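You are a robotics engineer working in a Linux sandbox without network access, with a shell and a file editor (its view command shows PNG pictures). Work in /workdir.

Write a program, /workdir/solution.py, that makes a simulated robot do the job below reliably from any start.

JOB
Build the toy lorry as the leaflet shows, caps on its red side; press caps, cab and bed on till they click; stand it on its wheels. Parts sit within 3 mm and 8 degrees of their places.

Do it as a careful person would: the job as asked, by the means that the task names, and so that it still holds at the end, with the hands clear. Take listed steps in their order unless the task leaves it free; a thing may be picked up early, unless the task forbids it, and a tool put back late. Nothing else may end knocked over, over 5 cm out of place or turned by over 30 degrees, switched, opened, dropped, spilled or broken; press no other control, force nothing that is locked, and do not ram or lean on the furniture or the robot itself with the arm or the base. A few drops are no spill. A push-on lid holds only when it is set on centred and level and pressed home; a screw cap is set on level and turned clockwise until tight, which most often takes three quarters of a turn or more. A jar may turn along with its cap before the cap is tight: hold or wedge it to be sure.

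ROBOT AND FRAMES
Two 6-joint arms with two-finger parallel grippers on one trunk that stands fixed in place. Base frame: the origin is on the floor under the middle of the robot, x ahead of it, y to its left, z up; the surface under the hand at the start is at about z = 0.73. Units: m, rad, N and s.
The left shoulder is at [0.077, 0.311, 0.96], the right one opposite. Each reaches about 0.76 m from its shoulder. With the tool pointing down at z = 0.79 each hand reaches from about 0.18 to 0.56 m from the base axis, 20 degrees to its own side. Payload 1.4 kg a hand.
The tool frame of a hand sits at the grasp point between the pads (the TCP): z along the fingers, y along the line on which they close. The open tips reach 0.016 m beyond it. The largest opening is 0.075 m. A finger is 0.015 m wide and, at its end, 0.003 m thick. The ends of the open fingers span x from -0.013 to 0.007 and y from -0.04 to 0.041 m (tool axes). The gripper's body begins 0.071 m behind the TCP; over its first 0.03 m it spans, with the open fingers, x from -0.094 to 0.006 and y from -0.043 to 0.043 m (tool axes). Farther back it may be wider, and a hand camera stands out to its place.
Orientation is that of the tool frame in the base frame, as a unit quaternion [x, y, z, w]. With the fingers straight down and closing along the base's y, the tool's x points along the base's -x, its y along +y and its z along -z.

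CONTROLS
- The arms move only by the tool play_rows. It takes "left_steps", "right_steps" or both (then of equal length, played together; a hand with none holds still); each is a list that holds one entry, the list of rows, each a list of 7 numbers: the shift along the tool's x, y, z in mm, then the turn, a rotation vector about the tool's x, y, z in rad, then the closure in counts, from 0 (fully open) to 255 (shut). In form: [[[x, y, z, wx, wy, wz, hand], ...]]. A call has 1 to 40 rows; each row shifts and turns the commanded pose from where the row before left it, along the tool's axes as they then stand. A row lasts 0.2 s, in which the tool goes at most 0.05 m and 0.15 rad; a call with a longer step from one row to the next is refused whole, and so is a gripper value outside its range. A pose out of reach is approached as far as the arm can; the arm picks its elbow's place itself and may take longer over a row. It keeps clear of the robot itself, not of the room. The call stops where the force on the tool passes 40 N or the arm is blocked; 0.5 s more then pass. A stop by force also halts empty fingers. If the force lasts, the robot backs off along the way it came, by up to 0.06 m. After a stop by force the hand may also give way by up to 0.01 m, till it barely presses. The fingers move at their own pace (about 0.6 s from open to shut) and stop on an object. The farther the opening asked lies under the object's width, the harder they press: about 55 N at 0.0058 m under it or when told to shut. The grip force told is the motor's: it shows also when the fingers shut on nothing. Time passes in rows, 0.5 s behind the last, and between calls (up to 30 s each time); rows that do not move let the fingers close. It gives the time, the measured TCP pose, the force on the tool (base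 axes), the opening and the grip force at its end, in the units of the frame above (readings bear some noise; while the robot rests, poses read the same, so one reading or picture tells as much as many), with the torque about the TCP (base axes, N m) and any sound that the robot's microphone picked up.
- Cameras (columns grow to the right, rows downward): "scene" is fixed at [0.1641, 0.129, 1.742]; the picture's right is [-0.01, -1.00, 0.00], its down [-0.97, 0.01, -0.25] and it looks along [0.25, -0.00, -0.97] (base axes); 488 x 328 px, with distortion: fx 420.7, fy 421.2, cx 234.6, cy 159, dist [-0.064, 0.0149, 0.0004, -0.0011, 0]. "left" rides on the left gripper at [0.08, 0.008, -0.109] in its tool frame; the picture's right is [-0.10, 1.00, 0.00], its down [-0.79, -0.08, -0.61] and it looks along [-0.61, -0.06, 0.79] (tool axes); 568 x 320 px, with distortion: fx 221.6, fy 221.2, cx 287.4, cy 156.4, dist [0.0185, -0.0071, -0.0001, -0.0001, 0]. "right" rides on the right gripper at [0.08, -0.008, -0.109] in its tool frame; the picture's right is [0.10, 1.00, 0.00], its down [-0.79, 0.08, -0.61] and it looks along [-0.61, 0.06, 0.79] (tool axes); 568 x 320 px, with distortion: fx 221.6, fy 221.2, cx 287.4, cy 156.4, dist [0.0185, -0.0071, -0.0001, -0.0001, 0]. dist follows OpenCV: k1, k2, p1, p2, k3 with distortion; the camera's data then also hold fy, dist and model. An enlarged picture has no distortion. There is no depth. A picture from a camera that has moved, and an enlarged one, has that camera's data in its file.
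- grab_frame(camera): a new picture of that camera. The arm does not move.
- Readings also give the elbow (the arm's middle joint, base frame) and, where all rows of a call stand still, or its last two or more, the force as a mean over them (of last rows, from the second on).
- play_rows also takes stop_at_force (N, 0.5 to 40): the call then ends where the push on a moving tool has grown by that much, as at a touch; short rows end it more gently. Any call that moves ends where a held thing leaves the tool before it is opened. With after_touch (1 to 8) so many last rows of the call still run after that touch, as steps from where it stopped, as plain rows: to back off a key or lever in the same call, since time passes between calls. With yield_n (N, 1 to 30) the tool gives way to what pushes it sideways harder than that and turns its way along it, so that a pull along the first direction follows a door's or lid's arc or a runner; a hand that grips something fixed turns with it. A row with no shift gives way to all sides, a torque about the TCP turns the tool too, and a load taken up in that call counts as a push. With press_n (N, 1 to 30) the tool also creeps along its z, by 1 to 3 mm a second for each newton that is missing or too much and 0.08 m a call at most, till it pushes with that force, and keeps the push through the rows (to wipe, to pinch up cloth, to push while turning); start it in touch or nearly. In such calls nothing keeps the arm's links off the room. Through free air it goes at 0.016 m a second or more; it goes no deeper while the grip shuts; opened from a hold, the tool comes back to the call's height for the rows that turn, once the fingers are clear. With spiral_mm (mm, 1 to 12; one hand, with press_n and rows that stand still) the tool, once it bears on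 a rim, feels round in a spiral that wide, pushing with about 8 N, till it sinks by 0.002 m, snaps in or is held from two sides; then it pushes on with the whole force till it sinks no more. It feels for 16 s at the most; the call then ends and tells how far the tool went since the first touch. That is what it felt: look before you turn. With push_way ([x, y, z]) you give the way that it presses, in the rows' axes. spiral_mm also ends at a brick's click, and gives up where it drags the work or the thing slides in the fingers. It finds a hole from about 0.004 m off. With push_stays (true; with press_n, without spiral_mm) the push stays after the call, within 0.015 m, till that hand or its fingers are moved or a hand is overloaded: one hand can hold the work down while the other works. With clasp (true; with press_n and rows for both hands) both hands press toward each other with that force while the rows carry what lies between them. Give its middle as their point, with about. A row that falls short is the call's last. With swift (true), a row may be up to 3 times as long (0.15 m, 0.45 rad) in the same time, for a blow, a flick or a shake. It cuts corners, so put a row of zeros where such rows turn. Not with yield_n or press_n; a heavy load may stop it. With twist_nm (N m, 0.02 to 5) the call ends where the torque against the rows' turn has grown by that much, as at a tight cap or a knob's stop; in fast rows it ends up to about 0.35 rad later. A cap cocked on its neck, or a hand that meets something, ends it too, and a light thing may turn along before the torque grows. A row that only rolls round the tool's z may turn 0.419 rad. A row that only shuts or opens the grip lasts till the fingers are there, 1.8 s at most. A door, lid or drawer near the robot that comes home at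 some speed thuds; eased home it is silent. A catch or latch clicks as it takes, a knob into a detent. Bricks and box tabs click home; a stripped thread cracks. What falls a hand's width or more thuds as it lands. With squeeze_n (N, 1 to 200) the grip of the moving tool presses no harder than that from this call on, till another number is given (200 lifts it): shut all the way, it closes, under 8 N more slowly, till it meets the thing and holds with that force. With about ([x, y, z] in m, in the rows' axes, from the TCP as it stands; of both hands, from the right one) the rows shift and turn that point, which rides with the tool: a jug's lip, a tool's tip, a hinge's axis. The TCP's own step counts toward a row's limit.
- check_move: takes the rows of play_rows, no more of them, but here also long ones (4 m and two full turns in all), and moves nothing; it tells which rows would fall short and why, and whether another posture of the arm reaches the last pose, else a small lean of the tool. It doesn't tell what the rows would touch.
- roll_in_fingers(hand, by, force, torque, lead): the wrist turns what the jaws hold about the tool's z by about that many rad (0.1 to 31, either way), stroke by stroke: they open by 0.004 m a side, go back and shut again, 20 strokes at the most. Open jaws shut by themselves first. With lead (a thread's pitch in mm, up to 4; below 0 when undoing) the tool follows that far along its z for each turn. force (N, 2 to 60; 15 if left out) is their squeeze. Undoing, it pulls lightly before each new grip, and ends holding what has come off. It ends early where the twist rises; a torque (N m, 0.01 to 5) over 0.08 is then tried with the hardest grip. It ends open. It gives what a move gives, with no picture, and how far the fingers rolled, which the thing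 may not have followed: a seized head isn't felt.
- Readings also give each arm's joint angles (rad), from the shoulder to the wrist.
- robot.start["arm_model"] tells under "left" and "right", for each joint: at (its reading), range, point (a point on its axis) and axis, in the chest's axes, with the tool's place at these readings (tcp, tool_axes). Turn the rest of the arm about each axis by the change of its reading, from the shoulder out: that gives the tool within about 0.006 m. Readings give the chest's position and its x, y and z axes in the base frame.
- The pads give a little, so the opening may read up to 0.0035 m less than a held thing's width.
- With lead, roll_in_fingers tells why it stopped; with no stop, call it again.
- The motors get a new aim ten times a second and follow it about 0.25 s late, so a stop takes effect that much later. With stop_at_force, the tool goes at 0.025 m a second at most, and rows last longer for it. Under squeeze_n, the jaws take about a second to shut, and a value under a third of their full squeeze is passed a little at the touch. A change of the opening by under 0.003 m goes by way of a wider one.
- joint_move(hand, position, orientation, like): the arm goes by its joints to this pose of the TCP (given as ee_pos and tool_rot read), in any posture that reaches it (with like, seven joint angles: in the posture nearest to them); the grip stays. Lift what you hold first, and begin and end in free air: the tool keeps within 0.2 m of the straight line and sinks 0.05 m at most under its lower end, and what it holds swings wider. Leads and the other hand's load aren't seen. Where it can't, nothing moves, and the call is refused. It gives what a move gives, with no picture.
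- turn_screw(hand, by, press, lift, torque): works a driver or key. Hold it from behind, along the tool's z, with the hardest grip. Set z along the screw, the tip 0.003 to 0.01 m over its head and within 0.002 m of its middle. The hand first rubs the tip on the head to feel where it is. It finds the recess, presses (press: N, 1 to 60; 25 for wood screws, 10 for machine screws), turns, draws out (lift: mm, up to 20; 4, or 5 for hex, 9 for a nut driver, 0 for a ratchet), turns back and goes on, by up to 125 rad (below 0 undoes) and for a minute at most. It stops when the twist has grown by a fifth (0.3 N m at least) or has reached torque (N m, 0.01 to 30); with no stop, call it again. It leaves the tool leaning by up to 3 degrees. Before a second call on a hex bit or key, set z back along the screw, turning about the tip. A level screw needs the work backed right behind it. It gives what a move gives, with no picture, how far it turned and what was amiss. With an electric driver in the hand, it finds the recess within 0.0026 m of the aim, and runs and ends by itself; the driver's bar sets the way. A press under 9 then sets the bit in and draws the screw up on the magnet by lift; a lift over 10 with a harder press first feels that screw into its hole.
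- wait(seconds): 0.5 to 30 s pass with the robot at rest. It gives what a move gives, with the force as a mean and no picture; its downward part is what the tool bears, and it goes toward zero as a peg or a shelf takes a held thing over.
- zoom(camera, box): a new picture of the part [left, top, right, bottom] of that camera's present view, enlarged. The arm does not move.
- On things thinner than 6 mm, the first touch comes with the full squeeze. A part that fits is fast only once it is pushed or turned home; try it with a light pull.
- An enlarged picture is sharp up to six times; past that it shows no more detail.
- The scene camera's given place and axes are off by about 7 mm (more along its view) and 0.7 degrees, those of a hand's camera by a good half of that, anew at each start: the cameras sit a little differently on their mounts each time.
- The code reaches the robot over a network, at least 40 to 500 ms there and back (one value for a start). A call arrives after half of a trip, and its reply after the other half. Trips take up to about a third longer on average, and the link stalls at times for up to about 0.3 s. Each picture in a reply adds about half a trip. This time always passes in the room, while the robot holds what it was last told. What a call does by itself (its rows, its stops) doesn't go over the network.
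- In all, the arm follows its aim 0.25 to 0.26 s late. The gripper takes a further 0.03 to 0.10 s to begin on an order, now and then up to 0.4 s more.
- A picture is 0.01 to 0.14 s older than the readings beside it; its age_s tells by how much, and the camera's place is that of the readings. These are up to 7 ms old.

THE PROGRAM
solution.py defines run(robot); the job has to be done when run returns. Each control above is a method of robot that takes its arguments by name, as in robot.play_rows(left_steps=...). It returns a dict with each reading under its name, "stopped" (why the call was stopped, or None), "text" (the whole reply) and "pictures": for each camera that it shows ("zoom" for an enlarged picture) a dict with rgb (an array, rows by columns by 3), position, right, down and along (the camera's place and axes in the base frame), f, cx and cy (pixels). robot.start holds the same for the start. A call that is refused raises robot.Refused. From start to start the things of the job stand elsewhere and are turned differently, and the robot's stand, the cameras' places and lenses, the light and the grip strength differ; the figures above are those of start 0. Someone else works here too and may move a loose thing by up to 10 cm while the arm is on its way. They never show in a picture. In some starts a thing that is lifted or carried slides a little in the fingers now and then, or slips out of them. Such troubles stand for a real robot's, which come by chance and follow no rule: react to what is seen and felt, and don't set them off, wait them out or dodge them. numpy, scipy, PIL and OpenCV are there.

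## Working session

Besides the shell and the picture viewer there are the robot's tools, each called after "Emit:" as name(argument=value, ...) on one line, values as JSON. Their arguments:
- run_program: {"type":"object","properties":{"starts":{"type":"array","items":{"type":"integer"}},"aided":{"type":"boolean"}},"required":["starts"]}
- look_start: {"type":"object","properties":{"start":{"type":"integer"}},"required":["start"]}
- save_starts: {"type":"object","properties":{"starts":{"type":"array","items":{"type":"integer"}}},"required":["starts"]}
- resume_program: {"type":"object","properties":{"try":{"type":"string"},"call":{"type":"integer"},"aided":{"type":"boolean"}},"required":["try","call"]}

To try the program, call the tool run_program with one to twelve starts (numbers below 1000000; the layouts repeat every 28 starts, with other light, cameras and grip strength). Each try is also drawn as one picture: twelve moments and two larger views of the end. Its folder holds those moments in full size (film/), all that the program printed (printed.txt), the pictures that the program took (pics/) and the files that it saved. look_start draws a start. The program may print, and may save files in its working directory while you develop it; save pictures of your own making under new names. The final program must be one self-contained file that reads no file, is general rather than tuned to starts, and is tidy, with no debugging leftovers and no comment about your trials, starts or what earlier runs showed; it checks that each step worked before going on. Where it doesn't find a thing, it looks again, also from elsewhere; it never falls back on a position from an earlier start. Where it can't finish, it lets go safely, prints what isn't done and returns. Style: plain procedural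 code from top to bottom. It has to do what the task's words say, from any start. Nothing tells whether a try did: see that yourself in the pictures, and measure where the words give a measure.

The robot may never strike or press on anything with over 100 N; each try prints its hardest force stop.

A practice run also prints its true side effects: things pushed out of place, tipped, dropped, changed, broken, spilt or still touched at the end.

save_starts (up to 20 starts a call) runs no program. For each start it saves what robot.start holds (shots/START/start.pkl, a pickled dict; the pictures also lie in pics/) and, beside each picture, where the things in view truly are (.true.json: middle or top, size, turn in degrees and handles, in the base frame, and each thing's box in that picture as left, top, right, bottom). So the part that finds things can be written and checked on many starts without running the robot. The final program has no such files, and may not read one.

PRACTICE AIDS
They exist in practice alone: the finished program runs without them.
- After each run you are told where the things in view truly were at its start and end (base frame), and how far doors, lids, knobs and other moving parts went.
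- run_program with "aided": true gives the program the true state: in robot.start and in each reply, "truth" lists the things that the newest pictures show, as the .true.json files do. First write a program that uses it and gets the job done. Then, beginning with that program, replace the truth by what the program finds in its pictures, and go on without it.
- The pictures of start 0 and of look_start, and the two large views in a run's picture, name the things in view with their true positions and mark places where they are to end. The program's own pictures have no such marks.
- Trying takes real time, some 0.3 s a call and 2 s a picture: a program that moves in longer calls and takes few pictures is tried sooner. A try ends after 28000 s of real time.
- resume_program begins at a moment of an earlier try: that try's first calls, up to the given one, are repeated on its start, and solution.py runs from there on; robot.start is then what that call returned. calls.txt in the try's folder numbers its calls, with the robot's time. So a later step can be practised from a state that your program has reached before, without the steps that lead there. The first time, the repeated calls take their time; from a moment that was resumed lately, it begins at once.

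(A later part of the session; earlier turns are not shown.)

```bash
cd /workdir && cat src/70_planning.py src/80_handling.py
```

```text
# ---------------------------------------------------------------- choosing a grip and a posture
# A place lists the poses on its parent at which a part may end, each with a cost. From `rise` above
# them the part is clear of the axle or the pegs; it may be let go up to `slide` above them.

FINGER_ENDS = np.array([(7, 0, 16), (-4.9, 0, 16), (-9, 0, 7)]) * MM
BEST_UP = leaning((0, 0, 0), 0, 15 * DEG)[2, :3]
RELEASE_OPENING = 10 * MM
LOOK_HEIGHT = 35 * MM
CAMERA_ON_TOOL = np.array([80, 0, -109]) * MM
MAKESHIFT, HIDDEN, EASY, HARD, DETOUR = 8, 10, 25, 45, 8


@functools.lru_cache(None)
def turns(kind):
    """The turns about its own z that leave a part looking the same."""
    step = 15 if kind in ROUND else 180 if kind == "bed" else 360
    return [pose(R=turn_z(angle * DEG)) for angle in range(0, 360, step)]


@functools.lru_cache(None)
def symmetries(kind):
    over = pose((0, 0, HEIGHT[kind]), turn_x(np.pi))
    return turns(kind) + [turn @ over for turn in turns(kind) if kind in ("wheel", "spacer")]


def pinches(kind):
    """Frames on a part along whose y the fingers can close, each with the width there and a cost."""
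    width, across, upright = WIDTH[kind] / MM, turn_z(np.pi / 2), np.eye(3)
    if kind in ROUND:
        listed = [((0, 0, 7), upright, width, 0), ((2 + 0.28 * width, 0, 10), upright, width, MAKESHIFT)]
    elif kind == "chassis":
        listed = [((x, 0, 11), upright, width, min((x / 12)**2, MAKESHIFT)) for x in (0, -15, 15, -60, 60)]
    elif kind == "cab":
        listed = [((0, 0, 27), upright, width, 0), ((0, 0, 20), across, 60, 3)]
        listed += [(at, upright, width, MAKESHIFT) for at in ((-24, 0, 42), (24, 0, 22))]
    else:
        listed = [((x, 0, 21), upright, width, abs(x) / 6) for x in (0, -36, 36)]
        listed += [((x, 25, 26), upright, 4, MAKESHIFT) for x in (-30, 0, 30)]
        listed += [((48, y, 26), across, 4, MAKESHIFT) for y in (-6, 6)]
    return [(pose(np.multiply(at, MM), R), width * MM, cost) for at, R, width, cost in listed]


def skews(kind, width):
    """Small turns of the hand that the part follows as the fingers shut, each with a cost."""
    tilt, twist = min(20 * DEG, 8 * MM / width), (5 if kind in ROUND else 12) * DEG
    return [(pose(R=turn_z(b * twist) @ turn_x(a * tilt)), 2 * abs(a) + 2 * abs(b) * (kind not in ROUND))
            for a in (0, -1, 1) for b in (0, -1, 1)]


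def grips(thing, makeshift):
    """Ways to hold a thing as it lies: the tool's pose on it before the fingers shut (entry) and after (T).

    The makeshift ones, near an edge or askew, serve to fetch a part that lies where it is hard to reach."""
    up, found = where(thing)[2, :3].round(), []
    floor = (corners_of(thing, np.eye(4)) @ up).min() + (3.5 if thing.kind == "cap" else 2.5) * MM
    leans = [*range(-180, 180, 5 if makeshift else 10), 45, 53.5, 58]
    for (frame, width, cost), side, lean in itertools.product(pinches(thing.kind), (0, np.pi), leans):
        opening = wide_enough(width, (13 if makeshift else 18) * MM)
        ends = np.vstack([FINGER_ENDS + (0, y, 0) for y in (-opening / 2, opening / 2)])
        square = frame @ leaning((0, 0, 0), side, lean * DEG) @ pose(-PINCH)
        from_side = thing.kind == "chassis" and abs(square[:3, 1] @ up) > 0.9 and abs(np.cos(lean * DEG)) > 0.4
        if (square[:3, 2] @ up < -0.45 or from_side) and (makeshift or cost < MAKESHIFT):
            for skew, extra in skews(thing.kind, width)[:None if makeshift and not from_side else 1]:
                turn = frame @ skew @ inverse(frame)
                entry = turn @ square
                if not from_side:
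                    entry = shifted(entry, max(floor - (apply(entry, ends) @ up).min(), 0) * up)
                found.append(Record(entry=entry, T=inverse(turn) @ entry, width=width, opening=opening,
                                    cost=cost + extra + makeshift * MAKESHIFT / 2))
    return found


def is_level(T):
    return T[2, 2] > -0.3


def way_out(T, rise):
    """Two steps from the tool pose T: one that draws the fingers clear, and one to where the hand can look from."""
    if is_level(T):
        return np.array([-20 * MM * T[:3, 2], -35 * MM * T[:3, 2] + 80 * MM * UP])
    return np.outer([rise, rise + LOOK_HEIGHT], UP)


def height_of(thing):
    return np.ptp(corners_of(thing, where(thing))[:, 2])


def strain(arm, q):
    """A cost that grows as a joint nears its end; endless beyond."""
    read = q - arm.x[OFFSET]
    room = np.minimum(np.minimum(q, read) - JOINT_LOW, JOINT_HIGH - np.maximum(q, read)) - [0, 0, 0, 0, 0.12, 0]
    return np.inf if room.min() < 0.03 else np.sum(0.12 / room)


def crowding(scene, arm, q, on_tool):
    """A cost that grows as the arm comes near things; endless where it would touch them."""
    free = freedom(scene, arm_spheres(arm.hand, q, on_tool))
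    return np.inf if free.min() < 0.1 else np.sum(2 * np.maximum(1 - free, 0) / free**2)


def is_hidden(scene, T, point):
    """Whether something stands between this point and the camera of a hand at T."""
    cone = np.linspace((*point, 2 * MM), (*apply(T, CAMERA_ON_TOOL), 12 * MM), 24)
    return freedom(scene, cone[3:]).min() < 0


def best_stance(arm, scene, on_tool, options, rise, slide=None, watched=None):
    """The cheapest of these (cost, tool pose, item) to come in to. A part that is put has a slide."""
    def path_cost(stance):
        heights = np.linspace(stance.low, rise, 2 + int((rise - stance.low) / (25 * MM)))
        steps = list(np.outer([*heights, rise + LOOK_HEIGHT], UP))
        if is_level(stance.T):
            steps = steps[:1 if slide is None else None] + list(steps[0] + way_out(stance.T, rise))
        worst = 0
        for q in (joints_toward(arm, shifted(stance.T, step)) for step in steps):
            if worst < np.inf:
                worst = max(worst, crowding(scene, arm, q, on_tool) + strain(arm, q) / 2)
        looking = shifted(stance.T, steps[-2])
        return worst + HIDDEN * (worst < np.inf and watched is not None and is_hidden(scene, looking, watched))

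    stances = []
    for cost, T, item in options:
        cost += 8 * norm(T[2, :3] - BEST_UP)**2 + strain(arm, joint_angles(arm.hand, shifted(T, rise * UP))) / 4
        for low in np.arange(0, (slide or 0) + MM, 6 * MM) if cost < np.inf else ():
            lowest = strain(arm, joint_angles(arm.hand, shifted(T, low * UP)))
            stances.append((cost + low / (15 * MM) + lowest / 4, Record(T=T, item=item, low=low)))
    return cheapest(stances, path_cost)


def wide_enough(width, spare):
    return min(width + spare, FULL_OPENING)


def plan_pick(arm, thing, grip, scene):
    """The cost of taking the thing with this grip, and the stance, whose item is the thing's turn that suits best."""
    T, corners = where(thing), corners_of(thing, where(thing))
    options = [(0, T @ turn @ grip.entry, turn) for turn in symmetries(thing.kind)
               if T[2, :3] @ turn[:3, :3] @ T[2, :3] > 0.97]
    top = None if is_level(T @ grip.entry) else (*corners.mean(0)[:2], corners[:, 2].max())
    return best_stance(arm, scene, hand_spheres(round(grip.opening / MM)), options, height_of(thing), watched=top)


def plan_put(arm, place, grip, scene):
    """The cost of bringing a part held with this grip to the place, and the stance, whose item is its pose there."""
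    frame = where(place.parent)
    on_tool = hand_spheres(round(wide_enough(grip.width, RELEASE_OPENING) / MM))
    options = [(cost, frame @ T @ grip.T, T) for cost, T in place.poses]
    return best_stance(arm, scene, on_tool, options, place.rise, place.slide)


def scene_at(w, arm, thing, without=()):
    return obstacles(w, arm, ROOM_TO_WORK, [base_of(w, thing)], without)


def ways_to_take(w, thing, makeshift, without=()):
    """Each arm with each grip on the thing that it can come in to, and what that costs."""
    found = []
    for arm in w.arms.values():
        scene = scene_at(w, arm, thing, without)
        for grip in grips(thing, makeshift):
            cost = grip.cost + 0.7 * (arm is not w.busy) + w.variety * w.dice.random()
            found.append((cost + plan_pick(arm, thing, grip, scene)[0], (arm, grip)))
    return [way for way in found if way[0] < np.inf]


def plan_move(w, thing, place, without=(), ways=None):
    """The cheapest way for one arm to take the thing to the place, as if the things in `without` were gone."""
    scenes = {arm: obstacles(w, arm, ROOM_TO_WORK, [base_of(w, place.parent)], [thing, *without])
              for arm in w.arms.values()}
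    ways = ways_to_take(w, thing, False, without) if ways is None else ways
    cost, way = cheapest(ways, lambda way: plan_put(way[0], place, way[1], scenes[way[0]])[0])
    arm, grip = way or (None, None)
    return Record(cost=cost, thing=thing, place=place, arm=arm, grip=grip)


# ---------------------------------------------------------------- the places of the parts

MIDDLE = (0.38, 0)
STOPS = (MIDDLE, (0.38, 0.22), (0.38, -0.22))


def place_on_axle(kind, axle, height):
    rise = AXLE_LENGTH - height
    return Record(kind=kind, parent=axle, poses=[(0, pose((0, 0, height)) @ turn) for turn in turns(kind)],
                  rise=rise, slide=0 if kind == "cap" else np.clip(rise - 25 * MM, 0, 42 * MM), clicks=kind == "cap")


def place_for_chassis(jig, height):
    red_side_up = pose((0, -AXLE_HEIGHT, JIG_TOP + height + CHASSIS_WIDTH / 2), turn_x(-np.pi / 2))
    return Record(kind="chassis", parent=jig, poses=[(0, pose(R=turn_z(a)) @ red_side_up) for a in (0, np.pi)],
                  rise=AXLE_LENGTH - height, slide=30 * MM, clicks=False)


def place_on_deck(kind, chassis):
    poses = [(0, pose((ON_DECK_X[kind], 0, CHASSIS_DECK)) @ turn) for turn in turns(kind)]
    return Record(kind=kind, parent=chassis, poses=poses, rise=PEG_LENGTH, slide=0, clicks=True)


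def place_on_table(w, thing, spots):
    poses = [(cost, T @ turn) for cost, T in spots if cost < np.inf for turn in turns(thing.kind)]
    return Record(kind=thing.kind, parent=w.table, poses=poses, rise=10 * MM, slide=0, clicks=False)


def free_spots(w, thing, rests, around):
    """For each rest and turn, the best free pose near the point `around` on the part of the table where the kit lay."""
    scene = obstacles(w, w.busy, 70 * MM, [w.table], [thing])
    points, found = load_spheres(w, thing, np.eye(4))[:, :3], []
    grid = [(20 * norm(np.subtract(spot, around)), spot)
            for spot in itertools.product(np.arange(0.2, 0.7, 0.025), np.arange(-0.4, 0.41, 0.025))]
    for rest in rests:
        for yaw in range(0, 360, 360 if thing.kind in ROUND and abs(rest[2, 2]) > 0.9 else 30):
            T = pose(R=turn_z(yaw * DEG)) @ rest

            def lack_of_room(spot):
                spheres = np.pad(apply(T, points) + (*spot, TABLE_Z), ((0, 0), (0, 1)))
                if (spheres[:, :2] @ w.bench[:, :2].T + w.bench[:, 2]).max() > 10 * MM:
                    return np.inf
                free = freedom(scene, spheres)[1:].min()
                return 12 * max(1 - free, 0)**2 if free > 0.15 else np.inf

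            cost, spot = cheapest(grid, lack_of_room)
            if spot is not None:
                found.append((cost, shifted(T, (*spot, 0))))
    return found


# ---------------------------------------------------------------- choosing the next move


def cost_of(move):
    return move.cost


def least_cost(ways):
    return min([cost for cost, _ in ways], default=np.inf)


def plan_stop(w, thing, rests, later, without=()):
    """The cheapest move of the thing to a free spot on the table; later() gives the cost of what is to follow."""
    moves, now = [], (thing.parent, thing.T)
    ways = ways_to_take(w, thing, False, without)
    if least_cost(ways) > EASY / 2 and not children(w, thing):
        ways += ways_to_take(w, thing, True, without)
    for around in STOPS:
        spots = []
        for cost, T in free_spots(w, thing, rests, around):
            thing.parent, thing.T = w.table, T
            spots.append((cost + later(), T))
            thing.parent, thing.T = now
        moves.append(plan_move(w, thing, place_on_table(w, thing, spots), without, ways))
        if moves[-1].cost < least_cost(ways) + EASY:
            break
    return min(moves, key=cost_of)


def plan_route(w, things, place, without):
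    """The first move on the cheapest route of one of these things to the place: straight, or by way of the table."""
    options = [(20 * norm(where(thing)[:2, 3] - where(place.parent)[:2, 3]) + 5 * thing.failures, thing)
               for thing in things]
    straight = functools.lru_cache(None)(lambda thing: plan_move(w, thing, place, without))
    best = straight(cheapest(options, lambda thing: straight(thing).cost)[1] or things[0])
    for _, thing in sorted(options, key=lambda option: option[0]):
        if best.cost > (EASY if best.place is place else HARD):
            stop = plan_stop(w, thing, w.rests[thing.kind][:1],
                             lambda: DETOUR + plan_move(w, thing, place, without).cost, without)
            best = min(best, stop, key=cost_of)
    return best


def cost_when_built(w, thing):
    """What it would cost to take the thing with the whole stack on the jig."""
    stack = add_thing(w, "stack", w.jig, np.eye(4), spread(0, 0))
    cost = least_cost(ways_to_take(w, thing, False))
    drop_thing(w, stack)
    return cost


def next_move(w, things, plan):
    """The move that plan(without) gives; where other loose parts are in its way, one that clears a part away."""
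    move = plan([])
    others = [thing for kind in PARTS for thing in loose(w, kind) if thing not in things and not children(w, thing)]
    if move.cost < HARD or not others:
        return move
    wanted = plan(others)

    def cost_with(other):
        without = [thing for thing in others if thing is not other]
        taking = plan_pick(wanted.arm, wanted.thing, wanted.grip, scene_at(w, wanted.arm, wanted.thing, without))[0]
        return plan_move(w, wanted.thing, wanted.place, without, [(taking, (wanted.arm, wanted.grip))]).cost

    if wanted.cost + 2 * DETOUR < move.cost:
        blocker = max(others, key=cost_with)
        aside = plan_stop(w, blocker, w.rests[blocker.kind][:1], lambda: cost_with(blocker) - wanted.cost)
        return aside if aside.cost < np.inf else move
    return move


# ---------------------------------------------------------------- taking and putting

SEARCH = np.array([0, 0, 1.5, -1.5, 3, -3]) * MM
PRESSES = (7, 11, 16, 22)
AXLE_TIPS_Z = TABLE_Z + JIG_TOP + AXLE_LENGTH
SEATED, ROLLED, SWAYED = spread(0.3, (0.5, 0.5, 0)), spread((4, 4, 0), (0, 0, 1)), spread(0, (0.4, 0.4, 0))


def stand_off(w, arm, T):
    """Travels to the pose from which the hand goes in and to which it comes back, and looks round."""
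    travel(w, arm, joints_toward(arm, T))
    arm.way_back = [T]
    look_round(w, arm)


def back_out(w, arm):
    glide(w, arm, *arm.way_back)
    arm.way_back = []


def need_room(arm, scene, T, opening):
    q = joints_toward(arm, T)
    if strain(arm, q) + crowding(scene, arm, q, hand_spheres(round(opening / MM))) == np.inf:
        raise Setback("the hand has no room to go in")


def come_in(w, arm, aim, about, steps):
    """Brings the tool to each of these steps away from aim() and looks from there. Gives what it saw last."""
    for step in steps:
        glide(w, arm, shifted(aim(), step))
        seen = measure_all(w, picture(w, arm, about()))
    return seen


def settle(w, arm, goal, tolerance):
    """Corrects the tool's pose until it is at the goal. The height counts half."""
    for _ in range(4):
        if norm(difference(goal, where(arm)) * (1, 1, 0.5, 0.03, 0.03, 0.04)) > tolerance:
            glide(w, arm, goal)


def take_hold(w, arm, thing, grip):
    """Shuts the fingers, which centre the thing and turn it square to them."""
    set_opening(w, arm, 0)
    if not 0.9 * grip.width - 2.5 * MM < arm.opening < grip.width + 2 * MM:
        thing.failures += 1
        loosen(w, thing, lying_spread(thing.kind, where(thing)) / 10)
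        raise Setback(f"the fingers missed the {thing.kind}")
    hand_over(w, thing, arm)
    loosen(w, thing, spread((0.3, 10, 0.3), (10, 0.7, 10)))
    bound = [1, 3, 5]
    weight = np.diag(spread(0.2, 0.3)[bound]**-2)
    miss = difference(inverse(grip.T), thing.T)[bound]
    learn(w, np.eye(len(w.P))[rows_of(w, thing)[bound]], weight, weight @ miss)
    arm.width = grip.width


def check_on(w, arm, thing):
    """Looks closely at a thing that is to be taken. True if it shows; it is lost if its place shows without it."""
    if thing in w.things:
        view = picture(w, arm, corners_of(thing, where(thing)))
        if thing in measure_all(w, view):
            return True
        if not is_gone(w, view, thing, colour_masks(view)[thing.kind]):
            return False
    lose(w, thing, "is not where it was")


def pick(w, arm, thing, grip):
    def aim():
        return where(thing) @ grip.entry

    call_on(w, arm)
    _, stance = plan_pick(arm, thing, grip, scene_at(w, arm, thing))
    thing.T = thing.T @ stance.item
    clear, far = way_out(aim(), height_of(thing))
    lift = norm(clear)
    if base_of(w, thing) is w.jig and not children(w, thing):
        lift = AXLE_TIPS_Z - corners_of(thing, where(thing))[:, 2].min()
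    set_opening(w, arm, grip.opening)
    stand_off(w, arm, shifted(aim(), far))
    shown = check_on(w, arm, thing)
    need_room(arm, scene_at(w, arm, thing), aim(), arm.opening)
    for step in [(clear + far) / 2, clear] if is_level(aim()) else [clear]:
        glide(w, arm, shifted(aim(), step))
        shown |= check_on(w, arm, thing)
    if not shown:
        lose(w, thing, "does not show under the fingers")
    arm.way_back.insert(0, shifted(aim(), clear))
    glide(w, arm, shifted(aim(), 5 * MM * clear / norm(clear)))
    for tolerance in (1.5 * MM, 2.2 * MM):
        check_on(w, arm, thing)
        settle(w, arm, aim(), tolerance)
    take_hold(w, arm, thing, grip)
    arm.way_back = [shifted(where(arm), (lift + 15 * MM) * UP)]
    back_out(w, arm)
    measure_all(w, picture(w, arm, corners_of(thing, where(thing))))


def height_above(arm, T):
    return where(arm)[2, 3] - T[2, 3]


def has_clicked(w):
    return "snap" in w.heard or "click" in w.heard


def press_home(w, arm, home, rise):
    """Presses harder and harder until there is a click, as long as the part is neither on a rim nor beside its seat."""
    for force in PRESSES:
        if has_clicked(w):
            break
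        push_down(w, arm, force)
        if not -3 * MM < height_above(arm, home) < rise - 3.5 * MM:
            break
    push_down(w, arm, 0)
    return has_clicked(w)


def need_lorry(w, place, seen):
    """The lorry rolls easily: where it is along its length shows by its wheels and caps."""
    if place.parent.kind == "chassis" and not any(thing.kind in ROUND and thing.parent is place.parent for thing in seen):
        lose(w, place.parent, "is not where it stood")


def enter(w, arm, aim, about, place):
    """Lowers the held part onto the axle or the pegs. If it bears on their ends, tries again close by."""
    for offset in SEARCH:
        seen = come_in(w, arm, aim, about, np.outer(place.rise + np.array([11, 5]) * MM, UP))
        need_lorry(w, place, seen)
        if children(w, arm)[0] not in seen:
            continue
        sight = camera_pose(arm)[:3, 2] * (1, 1, 0)
        goal = shifted(aim(), offset * sight / norm(sight))
        settle(w, arm, shifted(goal, (place.rise + 4 * MM) * UP), 1.2 * MM)
        glide(w, arm, *[shifted(goal, (place.rise - depth * MM) * UP) for depth in (-1, 10.5)])
        if place.clicks:
            is_on = press_home(w, arm, goal, place.rise)
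        else:
            if height_above(arm, goal) < place.rise - 2.5 * MM:
                glide(w, arm, shifted(goal, (place.rise - 17 * MM) * UP))
            is_on = height_above(arm, goal) < place.rise - 7 * MM
        for thing in [place.parent] if place.parent.kind != "jig" else w.axles:
            loosen(w, thing, ROLLED if thing.kind == "chassis" else SWAYED)
        if is_on:
            return
    raise Setback(f"the {place.kind} does not go on")


def put(w, arm, thing, place):
    def aim():
        return where(place.parent) @ stance.item @ inverse(thing.T)

    def about():
        return np.vstack([corners_of(thing, T) for T in (where(thing), where(place.parent) @ stance.item)])

    base, opening = base_of(w, place.parent), wide_enough(arm.width, RELEASE_OPENING)
    held = Record(T=inverse(thing.T), width=arm.width)
    _, stance = plan_put(arm, place, held, obstacles(w, arm, ROOM_TO_WORK, [base]))
    if stance is None:
        raise Setback(f"the {thing.kind} lies badly in the fingers")
    stand_off(w, arm, shifted(aim(), (place.rise + LOOK_HEIGHT) * UP))
    seen = measure_all(w, picture(w, arm, about()))
    seen += come_in(w, arm, aim, about, [(place.rise + 22 * MM) * UP])
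    need_lorry(w, place, seen)
    need_room(arm, obstacles(w, arm, ROOM_TO_WORK, [base]), shifted(aim(), stance.low * UP), opening)
    if base is w.table:
        come_in(w, arm, aim, about, [place.rise * UP])
        glide(w, arm, shifted(aim(), -4 * MM * UP))
    else:
        w.heard, w.brought = "", stance.item
        enter(w, arm, aim, about, place)
        if not place.clicks:
            glide(w, arm, shifted(aim(), stance.low * UP))
    push_down(w, arm, 0)
    seat(w, thing, place.parent, stance.item, spread((4, 4, 0.3), (0.3, 0.3, 3)) if base is w.table else SEATED)
    arm.way_back = [shifted(where(arm), step) for step in way_out(where(arm), max(place.rise - stance.low, height_of(thing)))]
    set_opening(w, arm, opening)
    back_out(w, arm)


def free_hand(w):
    """After a setback: takes the hand back out the way it came, and puts what it holds on the table."""
    arm = w.busy
    if arm.way_back:
        push_down(w, arm, 0)
        if not children(w, arm):
            set_opening(w, arm, wide_enough(arm.opening, RELEASE_OPENING))
        back_out(w, arm)
    for thing in children(w, arm):
        w.brought = None
        spots = [(cost + 10 * (1 - T[2, 2]), T)
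                 for around in STOPS for cost, T in free_spots(w, thing, w.rests[thing.kind], around)]
        put(w, arm, thing, place_on_table(w, thing, spots))
```

```bash
cd /workdir && cat src/90_run.py src/dev.py t_replay.py v/ed.py
```

```text
# ---------------------------------------------------------------- the steps of the leaflet

STACK = (("wheel", 0), ("spacer", 14), ("chassis", 28), ("spacer", 72), ("wheel", 86), ("cap", 101.5))
STANDING = pose((0, 0, 15.5 * MM))
ATTEMPTS, MOST_MOVES = 8, 6


def carry_out(w, move):
    pick(w, move.arm, move.thing, move.grip)
    put(w, move.arm, move.thing, move.place)


def bring_near(w):
    """Parts that the growing stack would put out of reach are first laid where they are easy to take."""
    for thing in loose(w, "wheel") + loose(w, "spacer") + loose(w, "cap"):
        later = functools.partial(cost_when_built, w, thing)
        for _ in range(MOST_MOVES):
            if thing not in w.things or later() < EASY:
                break
            move = next_move(w, [thing], functools.partial(plan_stop, w, thing, w.rests[thing.kind][:1], later))
            if move.cost == np.inf:
                break
            carry_out(w, move)


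def part_at(w, place):
    """The part that shows where one was last brought to this place, or near there. None if there is none."""
    if w.brought is None:
        return None
    there = [thing for thing in children(w, place.parent)
             if thing.kind == place.kind and norm(thing.T[:3, 3] - w.brought[:3, 3]) < 30 * MM]
    thing = there[0] if there else add_thing(w, place.kind, place.parent, w.brought, SEATED)
    if place.clicks and has_clicked(w):
        measure_all(w, picture(w, w.busy, corners_of(thing, where(thing))))
        return thing
    for doubt in (spread(0, 0), spread((2, 2, 10), (4, 4, 0))):
        loosen(w, thing, doubt)
        if look_for(w, thing):
            return thing
    drop_thing(w, thing)
    w.brought = None
    return None


def fit_part(w, place):
    """Brings a part to the place, with such moves before as that takes, and checks that it is home."""
    for _ in range(MOST_MOVES):
        there = part_at(w, place)
        if there and (has_clicked(w) if place.clicks else abs(there.T[2, 3] - w.brought[2, 3]) < 3 * MM):
            return
        things = [there] if there else find(w, place.kind)
        move = next_move(w, things, functools.partial(plan_route, w, things, place))
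        if move.cost == np.inf:
            search(w, place.kind, len(things) + 1)
            raise Setback(f"no hand can bring a {place.kind} to its place")
        carry_out(w, move)
    raise Setback(f"the {place.kind} does not get home")


def fit_on_axle(w, kind, number, height):
    fit_part(w, place_on_axle(kind, w.axles[number], height))


def fit_chassis(w, height):
    fit_part(w, place_for_chassis(w.jig, height))


def model_lorry(w, chassis):
    """From now on the wheels and caps go with the chassis, which hangs in the play of their bores when it stands."""
    for thing in [thing for thing in w.things if thing.kind in ROUND or thing.parent is chassis]:
        if thing in w.things:
            drop_thing(w, thing)
    play = spread((0.4, 1.2, 0.3 if is_standing(w, chassis) else 3), (1.5, 0, 1.5))
    for x, (kind, height) in itertools.product((-AXLE_X, AXLE_X), STACK):
        if kind != "chassis":
            hang = (1.5 if kind == "wheel" else 0.5) * MM
            add_thing(w, kind, chassis, pose((x, (50 - height) * MM, AXLE_HEIGHT + hang), turn_x(np.pi / 2)), play)
    for kind in w.on_deck:
        add_thing(w, kind, chassis, place_on_deck(kind, chassis).poses[0][1], SEATED)
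    w.rests["chassis"] = [STANDING]


def is_standing(w, chassis):
    return chassis.parent is w.table and chassis.T[2, 2] > 0.98


def stand_lorry(w):
    """Stands the lorry on its wheels, if it isn't, where the cab and the bed are easy to bring. Gives its chassis."""
    def cost_of_deck():
        return sum(min(plan_move(w, thing, place_on_deck(kind, chassis)).cost, HARD) / 4
                   for kind in ("cab", "bed") for thing in loose(w, kind)[:1])

    chassis = ([thing for thing in children(w, w.jig) if thing.kind == "chassis"] or find(w, "chassis"))[0]
    if not children(w, chassis):
        model_lorry(w, chassis)
    if not is_standing(w, chassis):
        move = next_move(w, [chassis], functools.partial(plan_stop, w, chassis, [STANDING], cost_of_deck))
        if move.cost == np.inf:
            raise Setback("no hand can lift the lorry")
        carry_out(w, move)
        if move.thing is not chassis:
            return stand_lorry(w)
        model_lorry(w, chassis)
        if not look_for(w, chassis):
            lose(w, chassis, "does not stand where it was put")
    return chassis


def fit_on_deck(w, kind):
    fit_part(w, place_on_deck(kind, stand_lorry(w)))
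    w.on_deck.append(kind)


def clear_hands(w):
    for arm in w.arms.values():
        park(w, arm)


def leaflet_steps():
    steps = [("find the jig and the parts", survey), ("bring the far parts near", bring_near)]
    for layer, (kind, height) in enumerate(STACK, 1):
        if kind == "chassis":
            steps.append(("put the chassis on the axles", fit_chassis, height * MM))
        else:
            steps += [(f"put a {kind} on axle {number + 1} (layer {layer})", fit_on_axle, kind, number, height * MM)
                      for number in (0, 1)]
    steps.append(("stand the lorry on its wheels", stand_lorry))
    return steps + [(f"press the {kind} on", fit_on_deck, kind) for kind in ("cab", "bed")]


def persist(w, step, *details):
    """Does a step. After a setback it frees the hand and tries again, each time with more variety."""
    w.brought, w.heard = None, ""
    for attempt in range(ATTEMPTS):
        w.variety = 2 * attempt
        try:
            free_hand(w)
            step(w, *details)
            return True
        except (Setback, w.robot.Refused) as trouble:
            print(f"Setback: {trouble}.")
    return False


def new_world(robot):
    w = Record(robot=robot, things=[], arms={}, P=np.zeros((48, 48)), heard="", on_deck=[], variety=0,
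               dice=np.random.default_rng(0), last_seen={},
               rests={kind: [resting(kind, np.eye(3))] for kind in [*PARTS, "jig"]})
    at_rest = robot.wait(seconds=2)
    for number, hand in enumerate(HANDS):
        lens, tool = robot.grab_frame(camera=hand)["pictures"][hand], reading_pose(at_rest, hand)
        q = joint_angles(hand, tool)
        w.busy = w.arms[hand] = Record(
            kind="arm", hand=hand, x=np.zeros(24), rows=24 * number + np.arange(24), q=q, aim=q, way=np.zeros(6),
            adrift=False, way_back=[], closure=0, lens=lens, gains=np.ones(3), mount=inverse(tool) @ picture_pose(lens))
    start_filter(w)
    take_readings(w, at_rest)
    w.table = add_thing(w, "table", None, pose((0, 0, TABLE_Z)), spread(0, 0))
    add_thing(w, "stand", None, np.eye(4), spread(0, 0))
    return w


def run(robot):
    w, steps = new_world(robot), leaflet_steps()
    while steps and persist(w, *steps[0][1:]):
        steps.pop(0)
    if not persist(w, clear_hands):
        steps.append(("take the hands clear",))
    print("Not done: " + "; ".join(step[0] for step in steps) if steps else "The lorry is built and stands on its wheels.")
import pickle, time, sys, traceback, types
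np.set_printoptions(precision=1, suppress=True, linewidth=200)
NAMES={'toy wheel':'wheel','short spacer':'spacer','red cap':'cap','lorry chassis':'chassis','lorry cab':'cab','load bed':'bed','steel axle':'axle'}
DEV=Record(calls=0,truth=[],t=0,log=open('log.txt','w'),texts=open('texts.txt','w'),shots=True,seen='',place=None,step=0)
sys.modules['rec']=types.ModuleType('rec'); sys.modules['rec'].Record=Record; Record.__module__='rec'
def restore(robot,path):
    DEV.calls,DEV.step,w=pickle.load(open(path,'rb')); w.robot=Spy(robot); return w
def say(*a):
    print('%4d %5.0f'%(DEV.calls,DEV.t),*a,file=DEV.log,flush=True)
class Spy:
    def __init__(s,robot): s.r=robot; s.start=robot.start; s.Refused=robot.Refused
    def __getattr__(s,name):
        def call(**k):
            DEV.calls+=1
            r=getattr(s.r,name)(**k); DEV.t=r.get('t',DEV.t)
            if r.get('truth'): DEV.truth=r['truth']
            if name!='zoom': print(DEV.calls,name,{a:b for a,b in k.items() if 'steps' not in a},r['text'],file=DEV.texts,flush=True)
            if r.get('stopped'): say('STOPPED',r['stopped'])
            for l in r['text'].splitlines():
                if l.startswith('heard'): say('HEARD',l)
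            return r
        return call
def true_of(t):
    c=where(t)@np.r_[0,0,0.051 if t.kind=='axle' else 0.0125 if t.kind=='chassis' else HEIGHT[t.kind]/2,1]
    L=[x for x in DEV.truth if NAMES.get(x['name'])==t.kind]
    if not L: return None,c[:3]
    return min(L,key=lambda x:norm(np.array(x['centre'])-c[:3])),c[:3]
def wrap(name,before=None,after=None):
    f=globals()[name]
    def g(*a,**k):
        if before: before(*a,**k)
        r=f(*a,**k)
        if after: after(r,*a,**k)
        return r
    globals()[name]=g
def dump(w,name):
    r=w.robot; w.robot=None
    pickle.dump((DEV.calls,DEV.step,w),open(name,'wb')); w.robot=r
def overlay(w,view):
    im=np.clip(255*(np.clip(view.rgb[:,:,::-1],0,255)/255)**0.7,0,255).astype(np.uint8).copy(); C=camera_pose(view.arm)
    for t in w.things:
        if t.kind in PLAINEST_FIRST and t.shapes:
            p,n,k,sh=outline(view,t,inverse(C)@where(t),solids_in_view(w,view,t))
            for u in pixels(view,p): cv2.circle(im,tuple(int(x) for x in np.rint(u)),1,(0,255,0),-1)
    cv2.imwrite('o%04d.jpg'%view.call,im,[cv2.IMWRITE_JPEG_QUALITY,85])
def _pic(v,w,arm,about=None): v.call=DEV.calls
wrap('picture',after=_pic)
def _fit(r,w,view,thing,*a,**k): thing.last=r and tuple(round(float(x),2) for x in (r.support,r.surprise,r.share))
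wrap('fit',after=_fit)
def _ma(r,w,view):
    if DEV.shots and hasattr(w,'jig'): overlay(w,view)
    DEV.seen=' '.join('%s%s%.2f/%.1f'%(t.kind[:3],'+' if t in r else '-',*t.last[:2]) for t in w.things if getattr(t,'last',None) and (t.last[2]>0.3 or t in r))
wrap('measure_all',after=_ma)
def relerr(w,arm):
    s=''
    for t in children(w,arm):
        P=DEV.place
        if P is None or P.parent is w.table: continue
        o=P.parent if P.parent.kind!='jig' else w.axles[0]
        (a,ca),(b,cb)=true_of(t),true_of(o)
        if a and b:
            R=turn_z(b['yaw']*DEG-yaw_of(where(o))) if o.kind=='chassis' else np.eye(3)
            s+=' err%s tilt%s/%s'%((R@(ca-cb)-(np.array(a['centre'])-b['centre']))/MM,a['tilt'],b['tilt'])
    return s
def _ci(r,w,arm,aim,about,steps):
    miss=difference(shifted(aim(),steps[-1]),where(arm))
    say(' in h%.0f miss'%(norm(steps[-1])/MM),miss[:3]/MM,relerr(w,arm),'|',DEV.seen)
wrap('come_in',after=_ci)
def _co(r,w,arm,thing): say(' check',r,'tool z %.0f'%((where(arm)[2,3]-TABLE_Z)/MM),'|',DEV.seen)
wrap('check_on',after=_co)
def _an(r,w,view,thing,found):
    if r is not found: say('NUDGED',thing.kind,difference(r.pose,where(thing))/np.r_[[MM]*3,[DEG]*3],'%.2f/%.1f -> %.2f/%.1f'%(found.support,found.surprise,r.support,r.surprise))
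wrap('after_nudge',after=_an)
def _st0(w,arm,goal,tol): DEV.c0=DEV.calls
def _st(r,w,arm,goal,tol): say(' settled',DEV.calls-DEV.c0,difference(goal,where(arm))[:3]/MM)
wrap('settle',_st0,_st)
def _ha(r,arm,T): say(' height %.1f of %.1f'%(r/MM,DEV.place.rise/MM),'side',(where(arm)-T)[:2,3]/MM,'F',arm.force)
wrap('height_above',after=_ha)
def _pd(r,w,arm,force):
    P=DEV.place; t=children(w,arm)
    say(' push',force,'F',arm.force,'at',(inverse(where(P.parent))@where(t[0]))[:3,3]/MM if P and t else '')
wrap('push_down',after=_pd)
def _pick(w,arm,thing,grip): DEV.place=None; say('PICK',thing.kind,arm.hand,where(thing)[:3,3]*1000,'up',where(thing)[2,:3],'dir',thing.direction,'gripcost %.1f w%.0f'%(grip.cost,grip.width/MM))
def _picked(r,w,arm,thing,grip): say(' held',arm.opening/MM,difference(thing.T,inverse(grip.T))[:3]/MM,difference(thing.T,inverse(grip.T))[3:]/DEG,thing.last)
wrap('pick',_pick,_picked)
def _so(r,w,arm,T): say(' at lean %.0f q'%(np.arccos(-T[2,2])/DEG),(arm.q/DEG).round(),'|',DEV.seen)
wrap('stand_off',after=_so)
def _put(w,arm,thing,place,*a): DEV.place=place; say('PUT',thing.kind,'on',place.parent.kind)
wrap('put',_put)
def _lf(r,w,thing): say(' look_for',thing.kind,r,thing.T[:3,3]/MM,DEV.seen)
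wrap('look_for',after=_lf)
def table_list(w): return ' '.join('%s%d(%.0f,%.0f%s)'%(t.kind[:3],t.seen,*(t.T[:2,3]*1000),'' if t.T[2,2]>0.9 else ' up%s'%t.T[2,:3].round()) for t in children(w,w.table))
def _se0(w,kind,count): DEV.c1=DEV.calls
def _se(r,w,kind,count):
    if DEV.calls>DEV.c1: say('SEARCHED',kind,count,'calls',DEV.calls-DEV.c1,table_list(w))
wrap('search',_se0,_se)
def _sv(r,w): say('SURVEY',table_list(w))
wrap('survey',after=_sv)
def _nm0(*a): DEV.cpu=time.process_time()
def _nm(r,*a): say('MOVE cost %.1f'%r.cost,(r.thing.kind,r.place.parent.kind) if r.cost<np.inf else '','cpu %.0f'%(time.process_time()-DEV.cpu))
wrap('next_move',_nm0,_nm)
def _as(r,w,view,thing,found,deg):
    if r is not found: say('SLID',thing.kind,difference(inverse(where(view.arm))@r.pose,thing.T)/np.r_[[MM]*3,[DEG]*3],'%.2f/%.1f -> %.2f/%.1f'%(found.support,found.surprise,r.support,r.surprise))
wrap('after_slide',after=_as)
def _ti(r,w,view,kind,starts,unseen):
    if r and hasattr(w,'bench'): say('NOTICED',kind,r.T[:3,3]/MM,r.T[2,:3],r.seen,r.last)
wrap('take_in',after=_ti)
def _ps(w,step,*d): say('STEP',DEV.step,step.__name__,*d,'cpu %.0f'%time.process_time()); dump(w,'w%04d.pkl'%DEV.calls); DEV.step+=1
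wrap('persist',_ps)
def _sb(self,*a): Exception.__init__(self,*a); say('SETBACK',*a)
Setback.__init__=_sb
DEV.mv=open('moves.txt','w')
def _pl0(w,arm,aims): DEV.q0,DEV.a0=arm.q.copy(),arm.aim.copy()
def _pl(r,w,arm,aims): print(DEV.calls,int(arm.hand=='left'),len(aims),len(children(w,arm)),*np.r_[DEV.q0,DEV.a0,aims[max(len(aims)-2,0)],arm.aim,arm.q,arm.force].round(5),file=DEV.mv,flush=True)
wrap('play',_pl0,_pl)
_run,_new_world,_steps=run,new_world,leaflet_steps
def run(robot):
    global new_world,leaflet_steps
    if RESUME:
        w=restore(robot,'/workdir/runs/'+RESUME); new_world=lambda r:w; leaflet_steps=lambda first=DEV.step:_steps()[first:]
    try: _run(Spy(robot))
    except Exception:
        say('CRASH',traceback.format_exc()); raise
RESUME=None
"""replay(run_dir, upto_call): restores the last dumped state before that call and replays the recorded replies."""
import sys,os,re,json,glob,ast,types,pickle
os.makedirs('/workdir/v/rp',exist_ok=True); os.chdir('/workdir/v/rp')
src=open('/workdir/core.py').read()+'\n'+open('/workdir/src/dev.py').read()
exec(compile(src,'/workdir/v/dev_all.py','exec'),globals()); open('/workdir/v/dev_all.py','w').write(src)
sys.path.insert(0,'/workdir'); from mont import mont
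class Stop(BaseException): pass
class Replay:
    start=None
    class Refused(Exception): pass
    def __init__(s,d,upto):
        s.d=d; s.upto=upto; s.T={}
        for m in re.finditer(r'^(\d+) (\w+) (\{.*?\}) (.*?)(?=^\d+ \w+ \{|\Z)',open(d+'/texts.txt').read(),re.S|re.M): s.T[int(m[1])]=(m[2],m[4])
        s.names={int(l.split()[0]):l.split()[3] for l in open(d+'/calls.txt')}
        fs=sorted([f[:-5] for f in glob.glob(d+'/pics/*.json') if '/000_' not in f and 'true' not in f],key=lambda f:int(f.split('/')[-1].split('_')[0]))
        s.pics=dict(zip([n for n in sorted(s.names) if s.names[n] in('zoom','grab_frame')],fs))
    def __getattr__(s,name):
        def call(**k):
            n=DEV.calls
            if n>s.upto: raise Stop()
            if s.names[n]!=name: print('DIVERGED at',n,name,s.names[n]); raise Stop()
            if name in('zoom','grab_frame'):
                cam='zoom' if name=='zoom' else k['camera']; f=s.pics[n]
                j=json.load(open(f+'.json')); j['rgb']=cv2.imread(f+'.png')[:,:,::-1]
                return dict(text='',stopped=None,pictures={cam:j})
            text=s.T[n][1]; r=dict(text=text,stopped=None)
            for l in text.splitlines():
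                if l.startswith('stopped'): r['stopped']=l
                elif ': ' in l:
                    a,b=l.split(': ',1)
                    try: r[a]=ast.literal_eval(b)
                    except Exception: pass
            return r
        return call
LAST=Record()
def _keep(v,w,arm,about=None): LAST.view=v; LAST.w=w; LAST.before=pickle.dumps((v,Record(**{**w.__dict__,'robot':None}))); 
wrap('picture',after=_keep)
def state_at(run,call,quiet=True):
    """(view, w) as they were right after picture `call` was taken."""
    d='/workdir/runs/'+run; fs=[f for f in sorted(glob.glob(d+'/w*.pkl')) if int(f[-8:-4])<call]
    if not quiet: DEV.log=sys.stdout
    w=restore(Replay(d,call),fs[-1])
    try:
        for st in _steps()[DEV.step:]: persist(w,*st[1:])
    except Stop: pass
    return pickle.loads(LAST.before)
def show(w,view,name,fits=()):
    im=np.clip(255*(np.clip(view.rgb[:,:,::-1],0,255)/255)**0.7,0,255).astype(np.uint8).copy(); C=camera_pose(view.arm)
    for t,T,col in [(t,where(t),(0,255,0)) for t in w.things if t.kind in PLAINEST_FIRST]+[(t,T,(255,0,255)) for t,T in fits]:
        p,n,k,sh=outline(view,t,inverse(C)@T,solids_in_view(w,view,t))
        for u in pixels(view,p): cv2.circle(im,tuple(int(x) for x in np.rint(u)),1,col,-1)
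    cv2.imwrite('/workdir/v/'+name,im)
def brief(f): return f and 'sup %.2f sur %.1f share %.2f n %d con %.2f'%(f.support,f.surprise,f.share,f.count,f.contrast)
def state(run,call):
    return pickle.load(open('/workdir/runs/%s/w%04d.pkl'%(run,call),'rb'))[2]
def why(w,thing,top=6):
    rows=[]
    for arm in w.arms.values():
        sc=scene_at(w,arm,thing)
        for g in grips(thing):
            for turn in symmetries(thing.kind):
                T0=where(thing)
                if T0[2,:3]@turn[:3,:3]@T0[2,:3]<0.97: continue
                T=T0@turn@g.T; res=[]
                on=hand_spheres(round(wide_enough(g.width,SPARE_OPENING)/MM))
                for h in [0*UP,*way_out(T,height_of(thing))]:
                    Th=shifted(T,h); q=joint_angles(arm.hand,Th); room=np.minimum(q-JOINT_LOW,JOINT_HIGH-q)-[0,0,0,0,.12,0]
                    fr=freedom(sc,arm_spheres(arm.hand,q,on)); res.append((room.min()-9*(q[2]<0.25),room.argmin(),fr.min(),fr.argmin(),q))
                bad=sum(max(0.03-r[0],0)*10+max(0.35-r[2],0)*0.3 for r in res)
                rows.append((bad,arm.hand,g.cost,g.width,np.round(T[:3,2],2).tolist(),np.round(T[:2,0],1).tolist(),[(round(float(r[0]),2),int(r[1]),round(float(r[2]),2),sc.poses[r[3]][:3,3].round(2).tolist()) for r in res]))
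    for r in sorted(rows,key=lambda r:r[0])[:top]: print('%.2f %s c%.0f w%.3f'%r[:4],*r[4:])
import sys
def edit(name,*pairs):
    p='/workdir/src/'+name; s=open(p).read()
    for a,b in zip(pairs[::2],pairs[1::2]):
        assert s.count(a)==1,(name,s.count(a),a)
        s=s.replace(a,b)
    open(p,'w').write(s)
def swap(name,start,end,new):
    """Replaces from the line that begins with start up to (not including) the one that begins with end."""
    p='/workdir/src/'+name; s=open(p).read()
    assert s.count('\n'+start)==1,(start,s.count('\n'+start))
    i=s.index('\n'+start)+1; j=s.index('\n'+end,i)+1 if end else len(s)
    open(p,'w').write(s[:i]+new+s[j:])
```

```bash
cd /workdir && cp -r src src_bak3 && cp core.py v/core22.py && cp src/dev.py v/dev22.py && ls runs | tail -15 && sed -n 1,200p runs/022_start1/log.txt | cut -c1-200 | awk '$1>=320 && $1<=380'
```

```text
021_start10
021_start2
021_start5
021_start6
021_start7
022_start1
022_start11
022_start12
022_start13
022_start2
022_start3
022_start5
022_start6
022_start7
022_start8
 322   411  in h45 miss [-0.3  0.5  0.6]  err[-1.5  1.4  0.4] tilt0/0 | cha+1.00/0.6 axl+0.68/0.6 spa+1.00/0.2
 322   411  settled 0 [-0.3  0.5 -0.4]
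 323   412  height 29.8 of 40.0 side [0.4 1. ] F [ 1.1 -1.4  0.4]
 324   413  height 22.8 of 40.0 side [-1.   0.2] F [-0.3 -0.3  0.7]
 326   415  push 0 F [ 1.  -0.6 -0.4] at [-0.1 -0.1 77.7]
 329   419  look_for spacer True [ 0.2 -0.  72.1] cha+1.00/1.4 axl+0.86/0.6 spa+0.97/1.2
 329   419 STEP 8 fit_on_axle spacer 1 0.07200000000000001 cpu 81
 329   419 MOVE cost 10.8 ('spacer', 'axle') cpu 0
 329   419 PICK spacer left [179.  348.8 730. ] up [0. 0. 1.] dir 0 gripcost 0.0 w11
 332   425  at lean 30 q [ 23.  29. 129.  53.   2.  -4.] | cap+1.00/0.7 spa+0.92/0.1
 333   425  check True tool z 69 | spa+0.67/1.0
 335   427  check False tool z 35 | spa-0.53/0.5
 337   429  check False tool z 23 | spa-0.59/0.5
 341   433  settled 4 [ 1.3  2.1 -0.8]
 342   433 SETBACK the spacer is not where it was
 343   434  push 0 F [-0.5 -0.1 -2.3] at 
 348   441 NOTICED spacer [178.7 349.   -0. ] [ 0. -0.  1.] 1 (1.0, 0.02, 1.0)
 349   441 SEARCHED spacer 1 calls 4 cab62(479,-183) bed21(243,-319) whe31(489,472) whe29(328,344) jig86(459,115) lea0(626,148 up[0. 1. 0.]) cap15(376,-297) cap33(287,165) spa3(179,349)
 349   441 MOVE cost 10.9 ('spacer', 'axle') cpu 0
 349   441 PICK spacer left [178.5 348.6 730. ] up [0. 0. 1.] dir 0 gripcost 0.0 w11
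 352   446  at lean 30 q [ 24.  28. 129.  54.   1.  -2.] | cap+1.00/0.8 spa+0.67/0.5
 353   446  check True tool z 71 | spa+0.73/3.2
 355   448  check False tool z 34 | spa-0.48/1.3
 357   450  check True tool z 23 | spa+0.65/1.0
 359   452  settled 2 [-0.3  0.8 -0.5]
 360   452 SETBACK the spacer is not where it was
 361   454  push 0 F [-0.7 -0.4 -0.9] at 
 366   461 NOTICED spacer [179.  349.2  -0. ] [ 0. -0.  1.] 1 (0.92, 0.02, 1.0)
 367   461 SEARCHED spacer 1 calls 4 cab63(479,-183) bed22(243,-319) whe32(489,472) whe29(328,344) jig86(459,115) lea0(626,148 up[0. 1. 0.]) cap16(376,-297) cap35(287,165) spa3(179,349)
 367   461 MOVE cost 11.3 ('spacer', 'axle') cpu 0
 367   461 PICK spacer left [178.8 348.7 730. ] up [0. 0. 1.] dir 0 gripcost 0.0 w11
 370   465  at lean 30 q [ 24.  29. 129.  53.   1.  -3.] | cap+1.00/0.5 spa+0.92/1.0
 371   465  check True tool z 70 | spa+0.69/1.0
 373   468  check True tool z 34 | spa+0.81/1.0
 375   469 SETBACK the spacer is not where it was
 376   471  push 0 F [-1.3 -0.2 -1.2] at 
```

```bash
cd /workdir && ls runs/022_start1/ | grep -E '^o03[3-7]' | head -30
```

```text
o0332.jpg
o0333.jpg
o0335.jpg
o0337.jpg
o0342.jpg
o0348.jpg
o0352.jpg
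o0353.jpg
o0355.jpg
o0357.jpg
o0360.jpg
o0366.jpg
o0370.jpg
o0371.jpg
o0373.jpg
o0375.jpg
```

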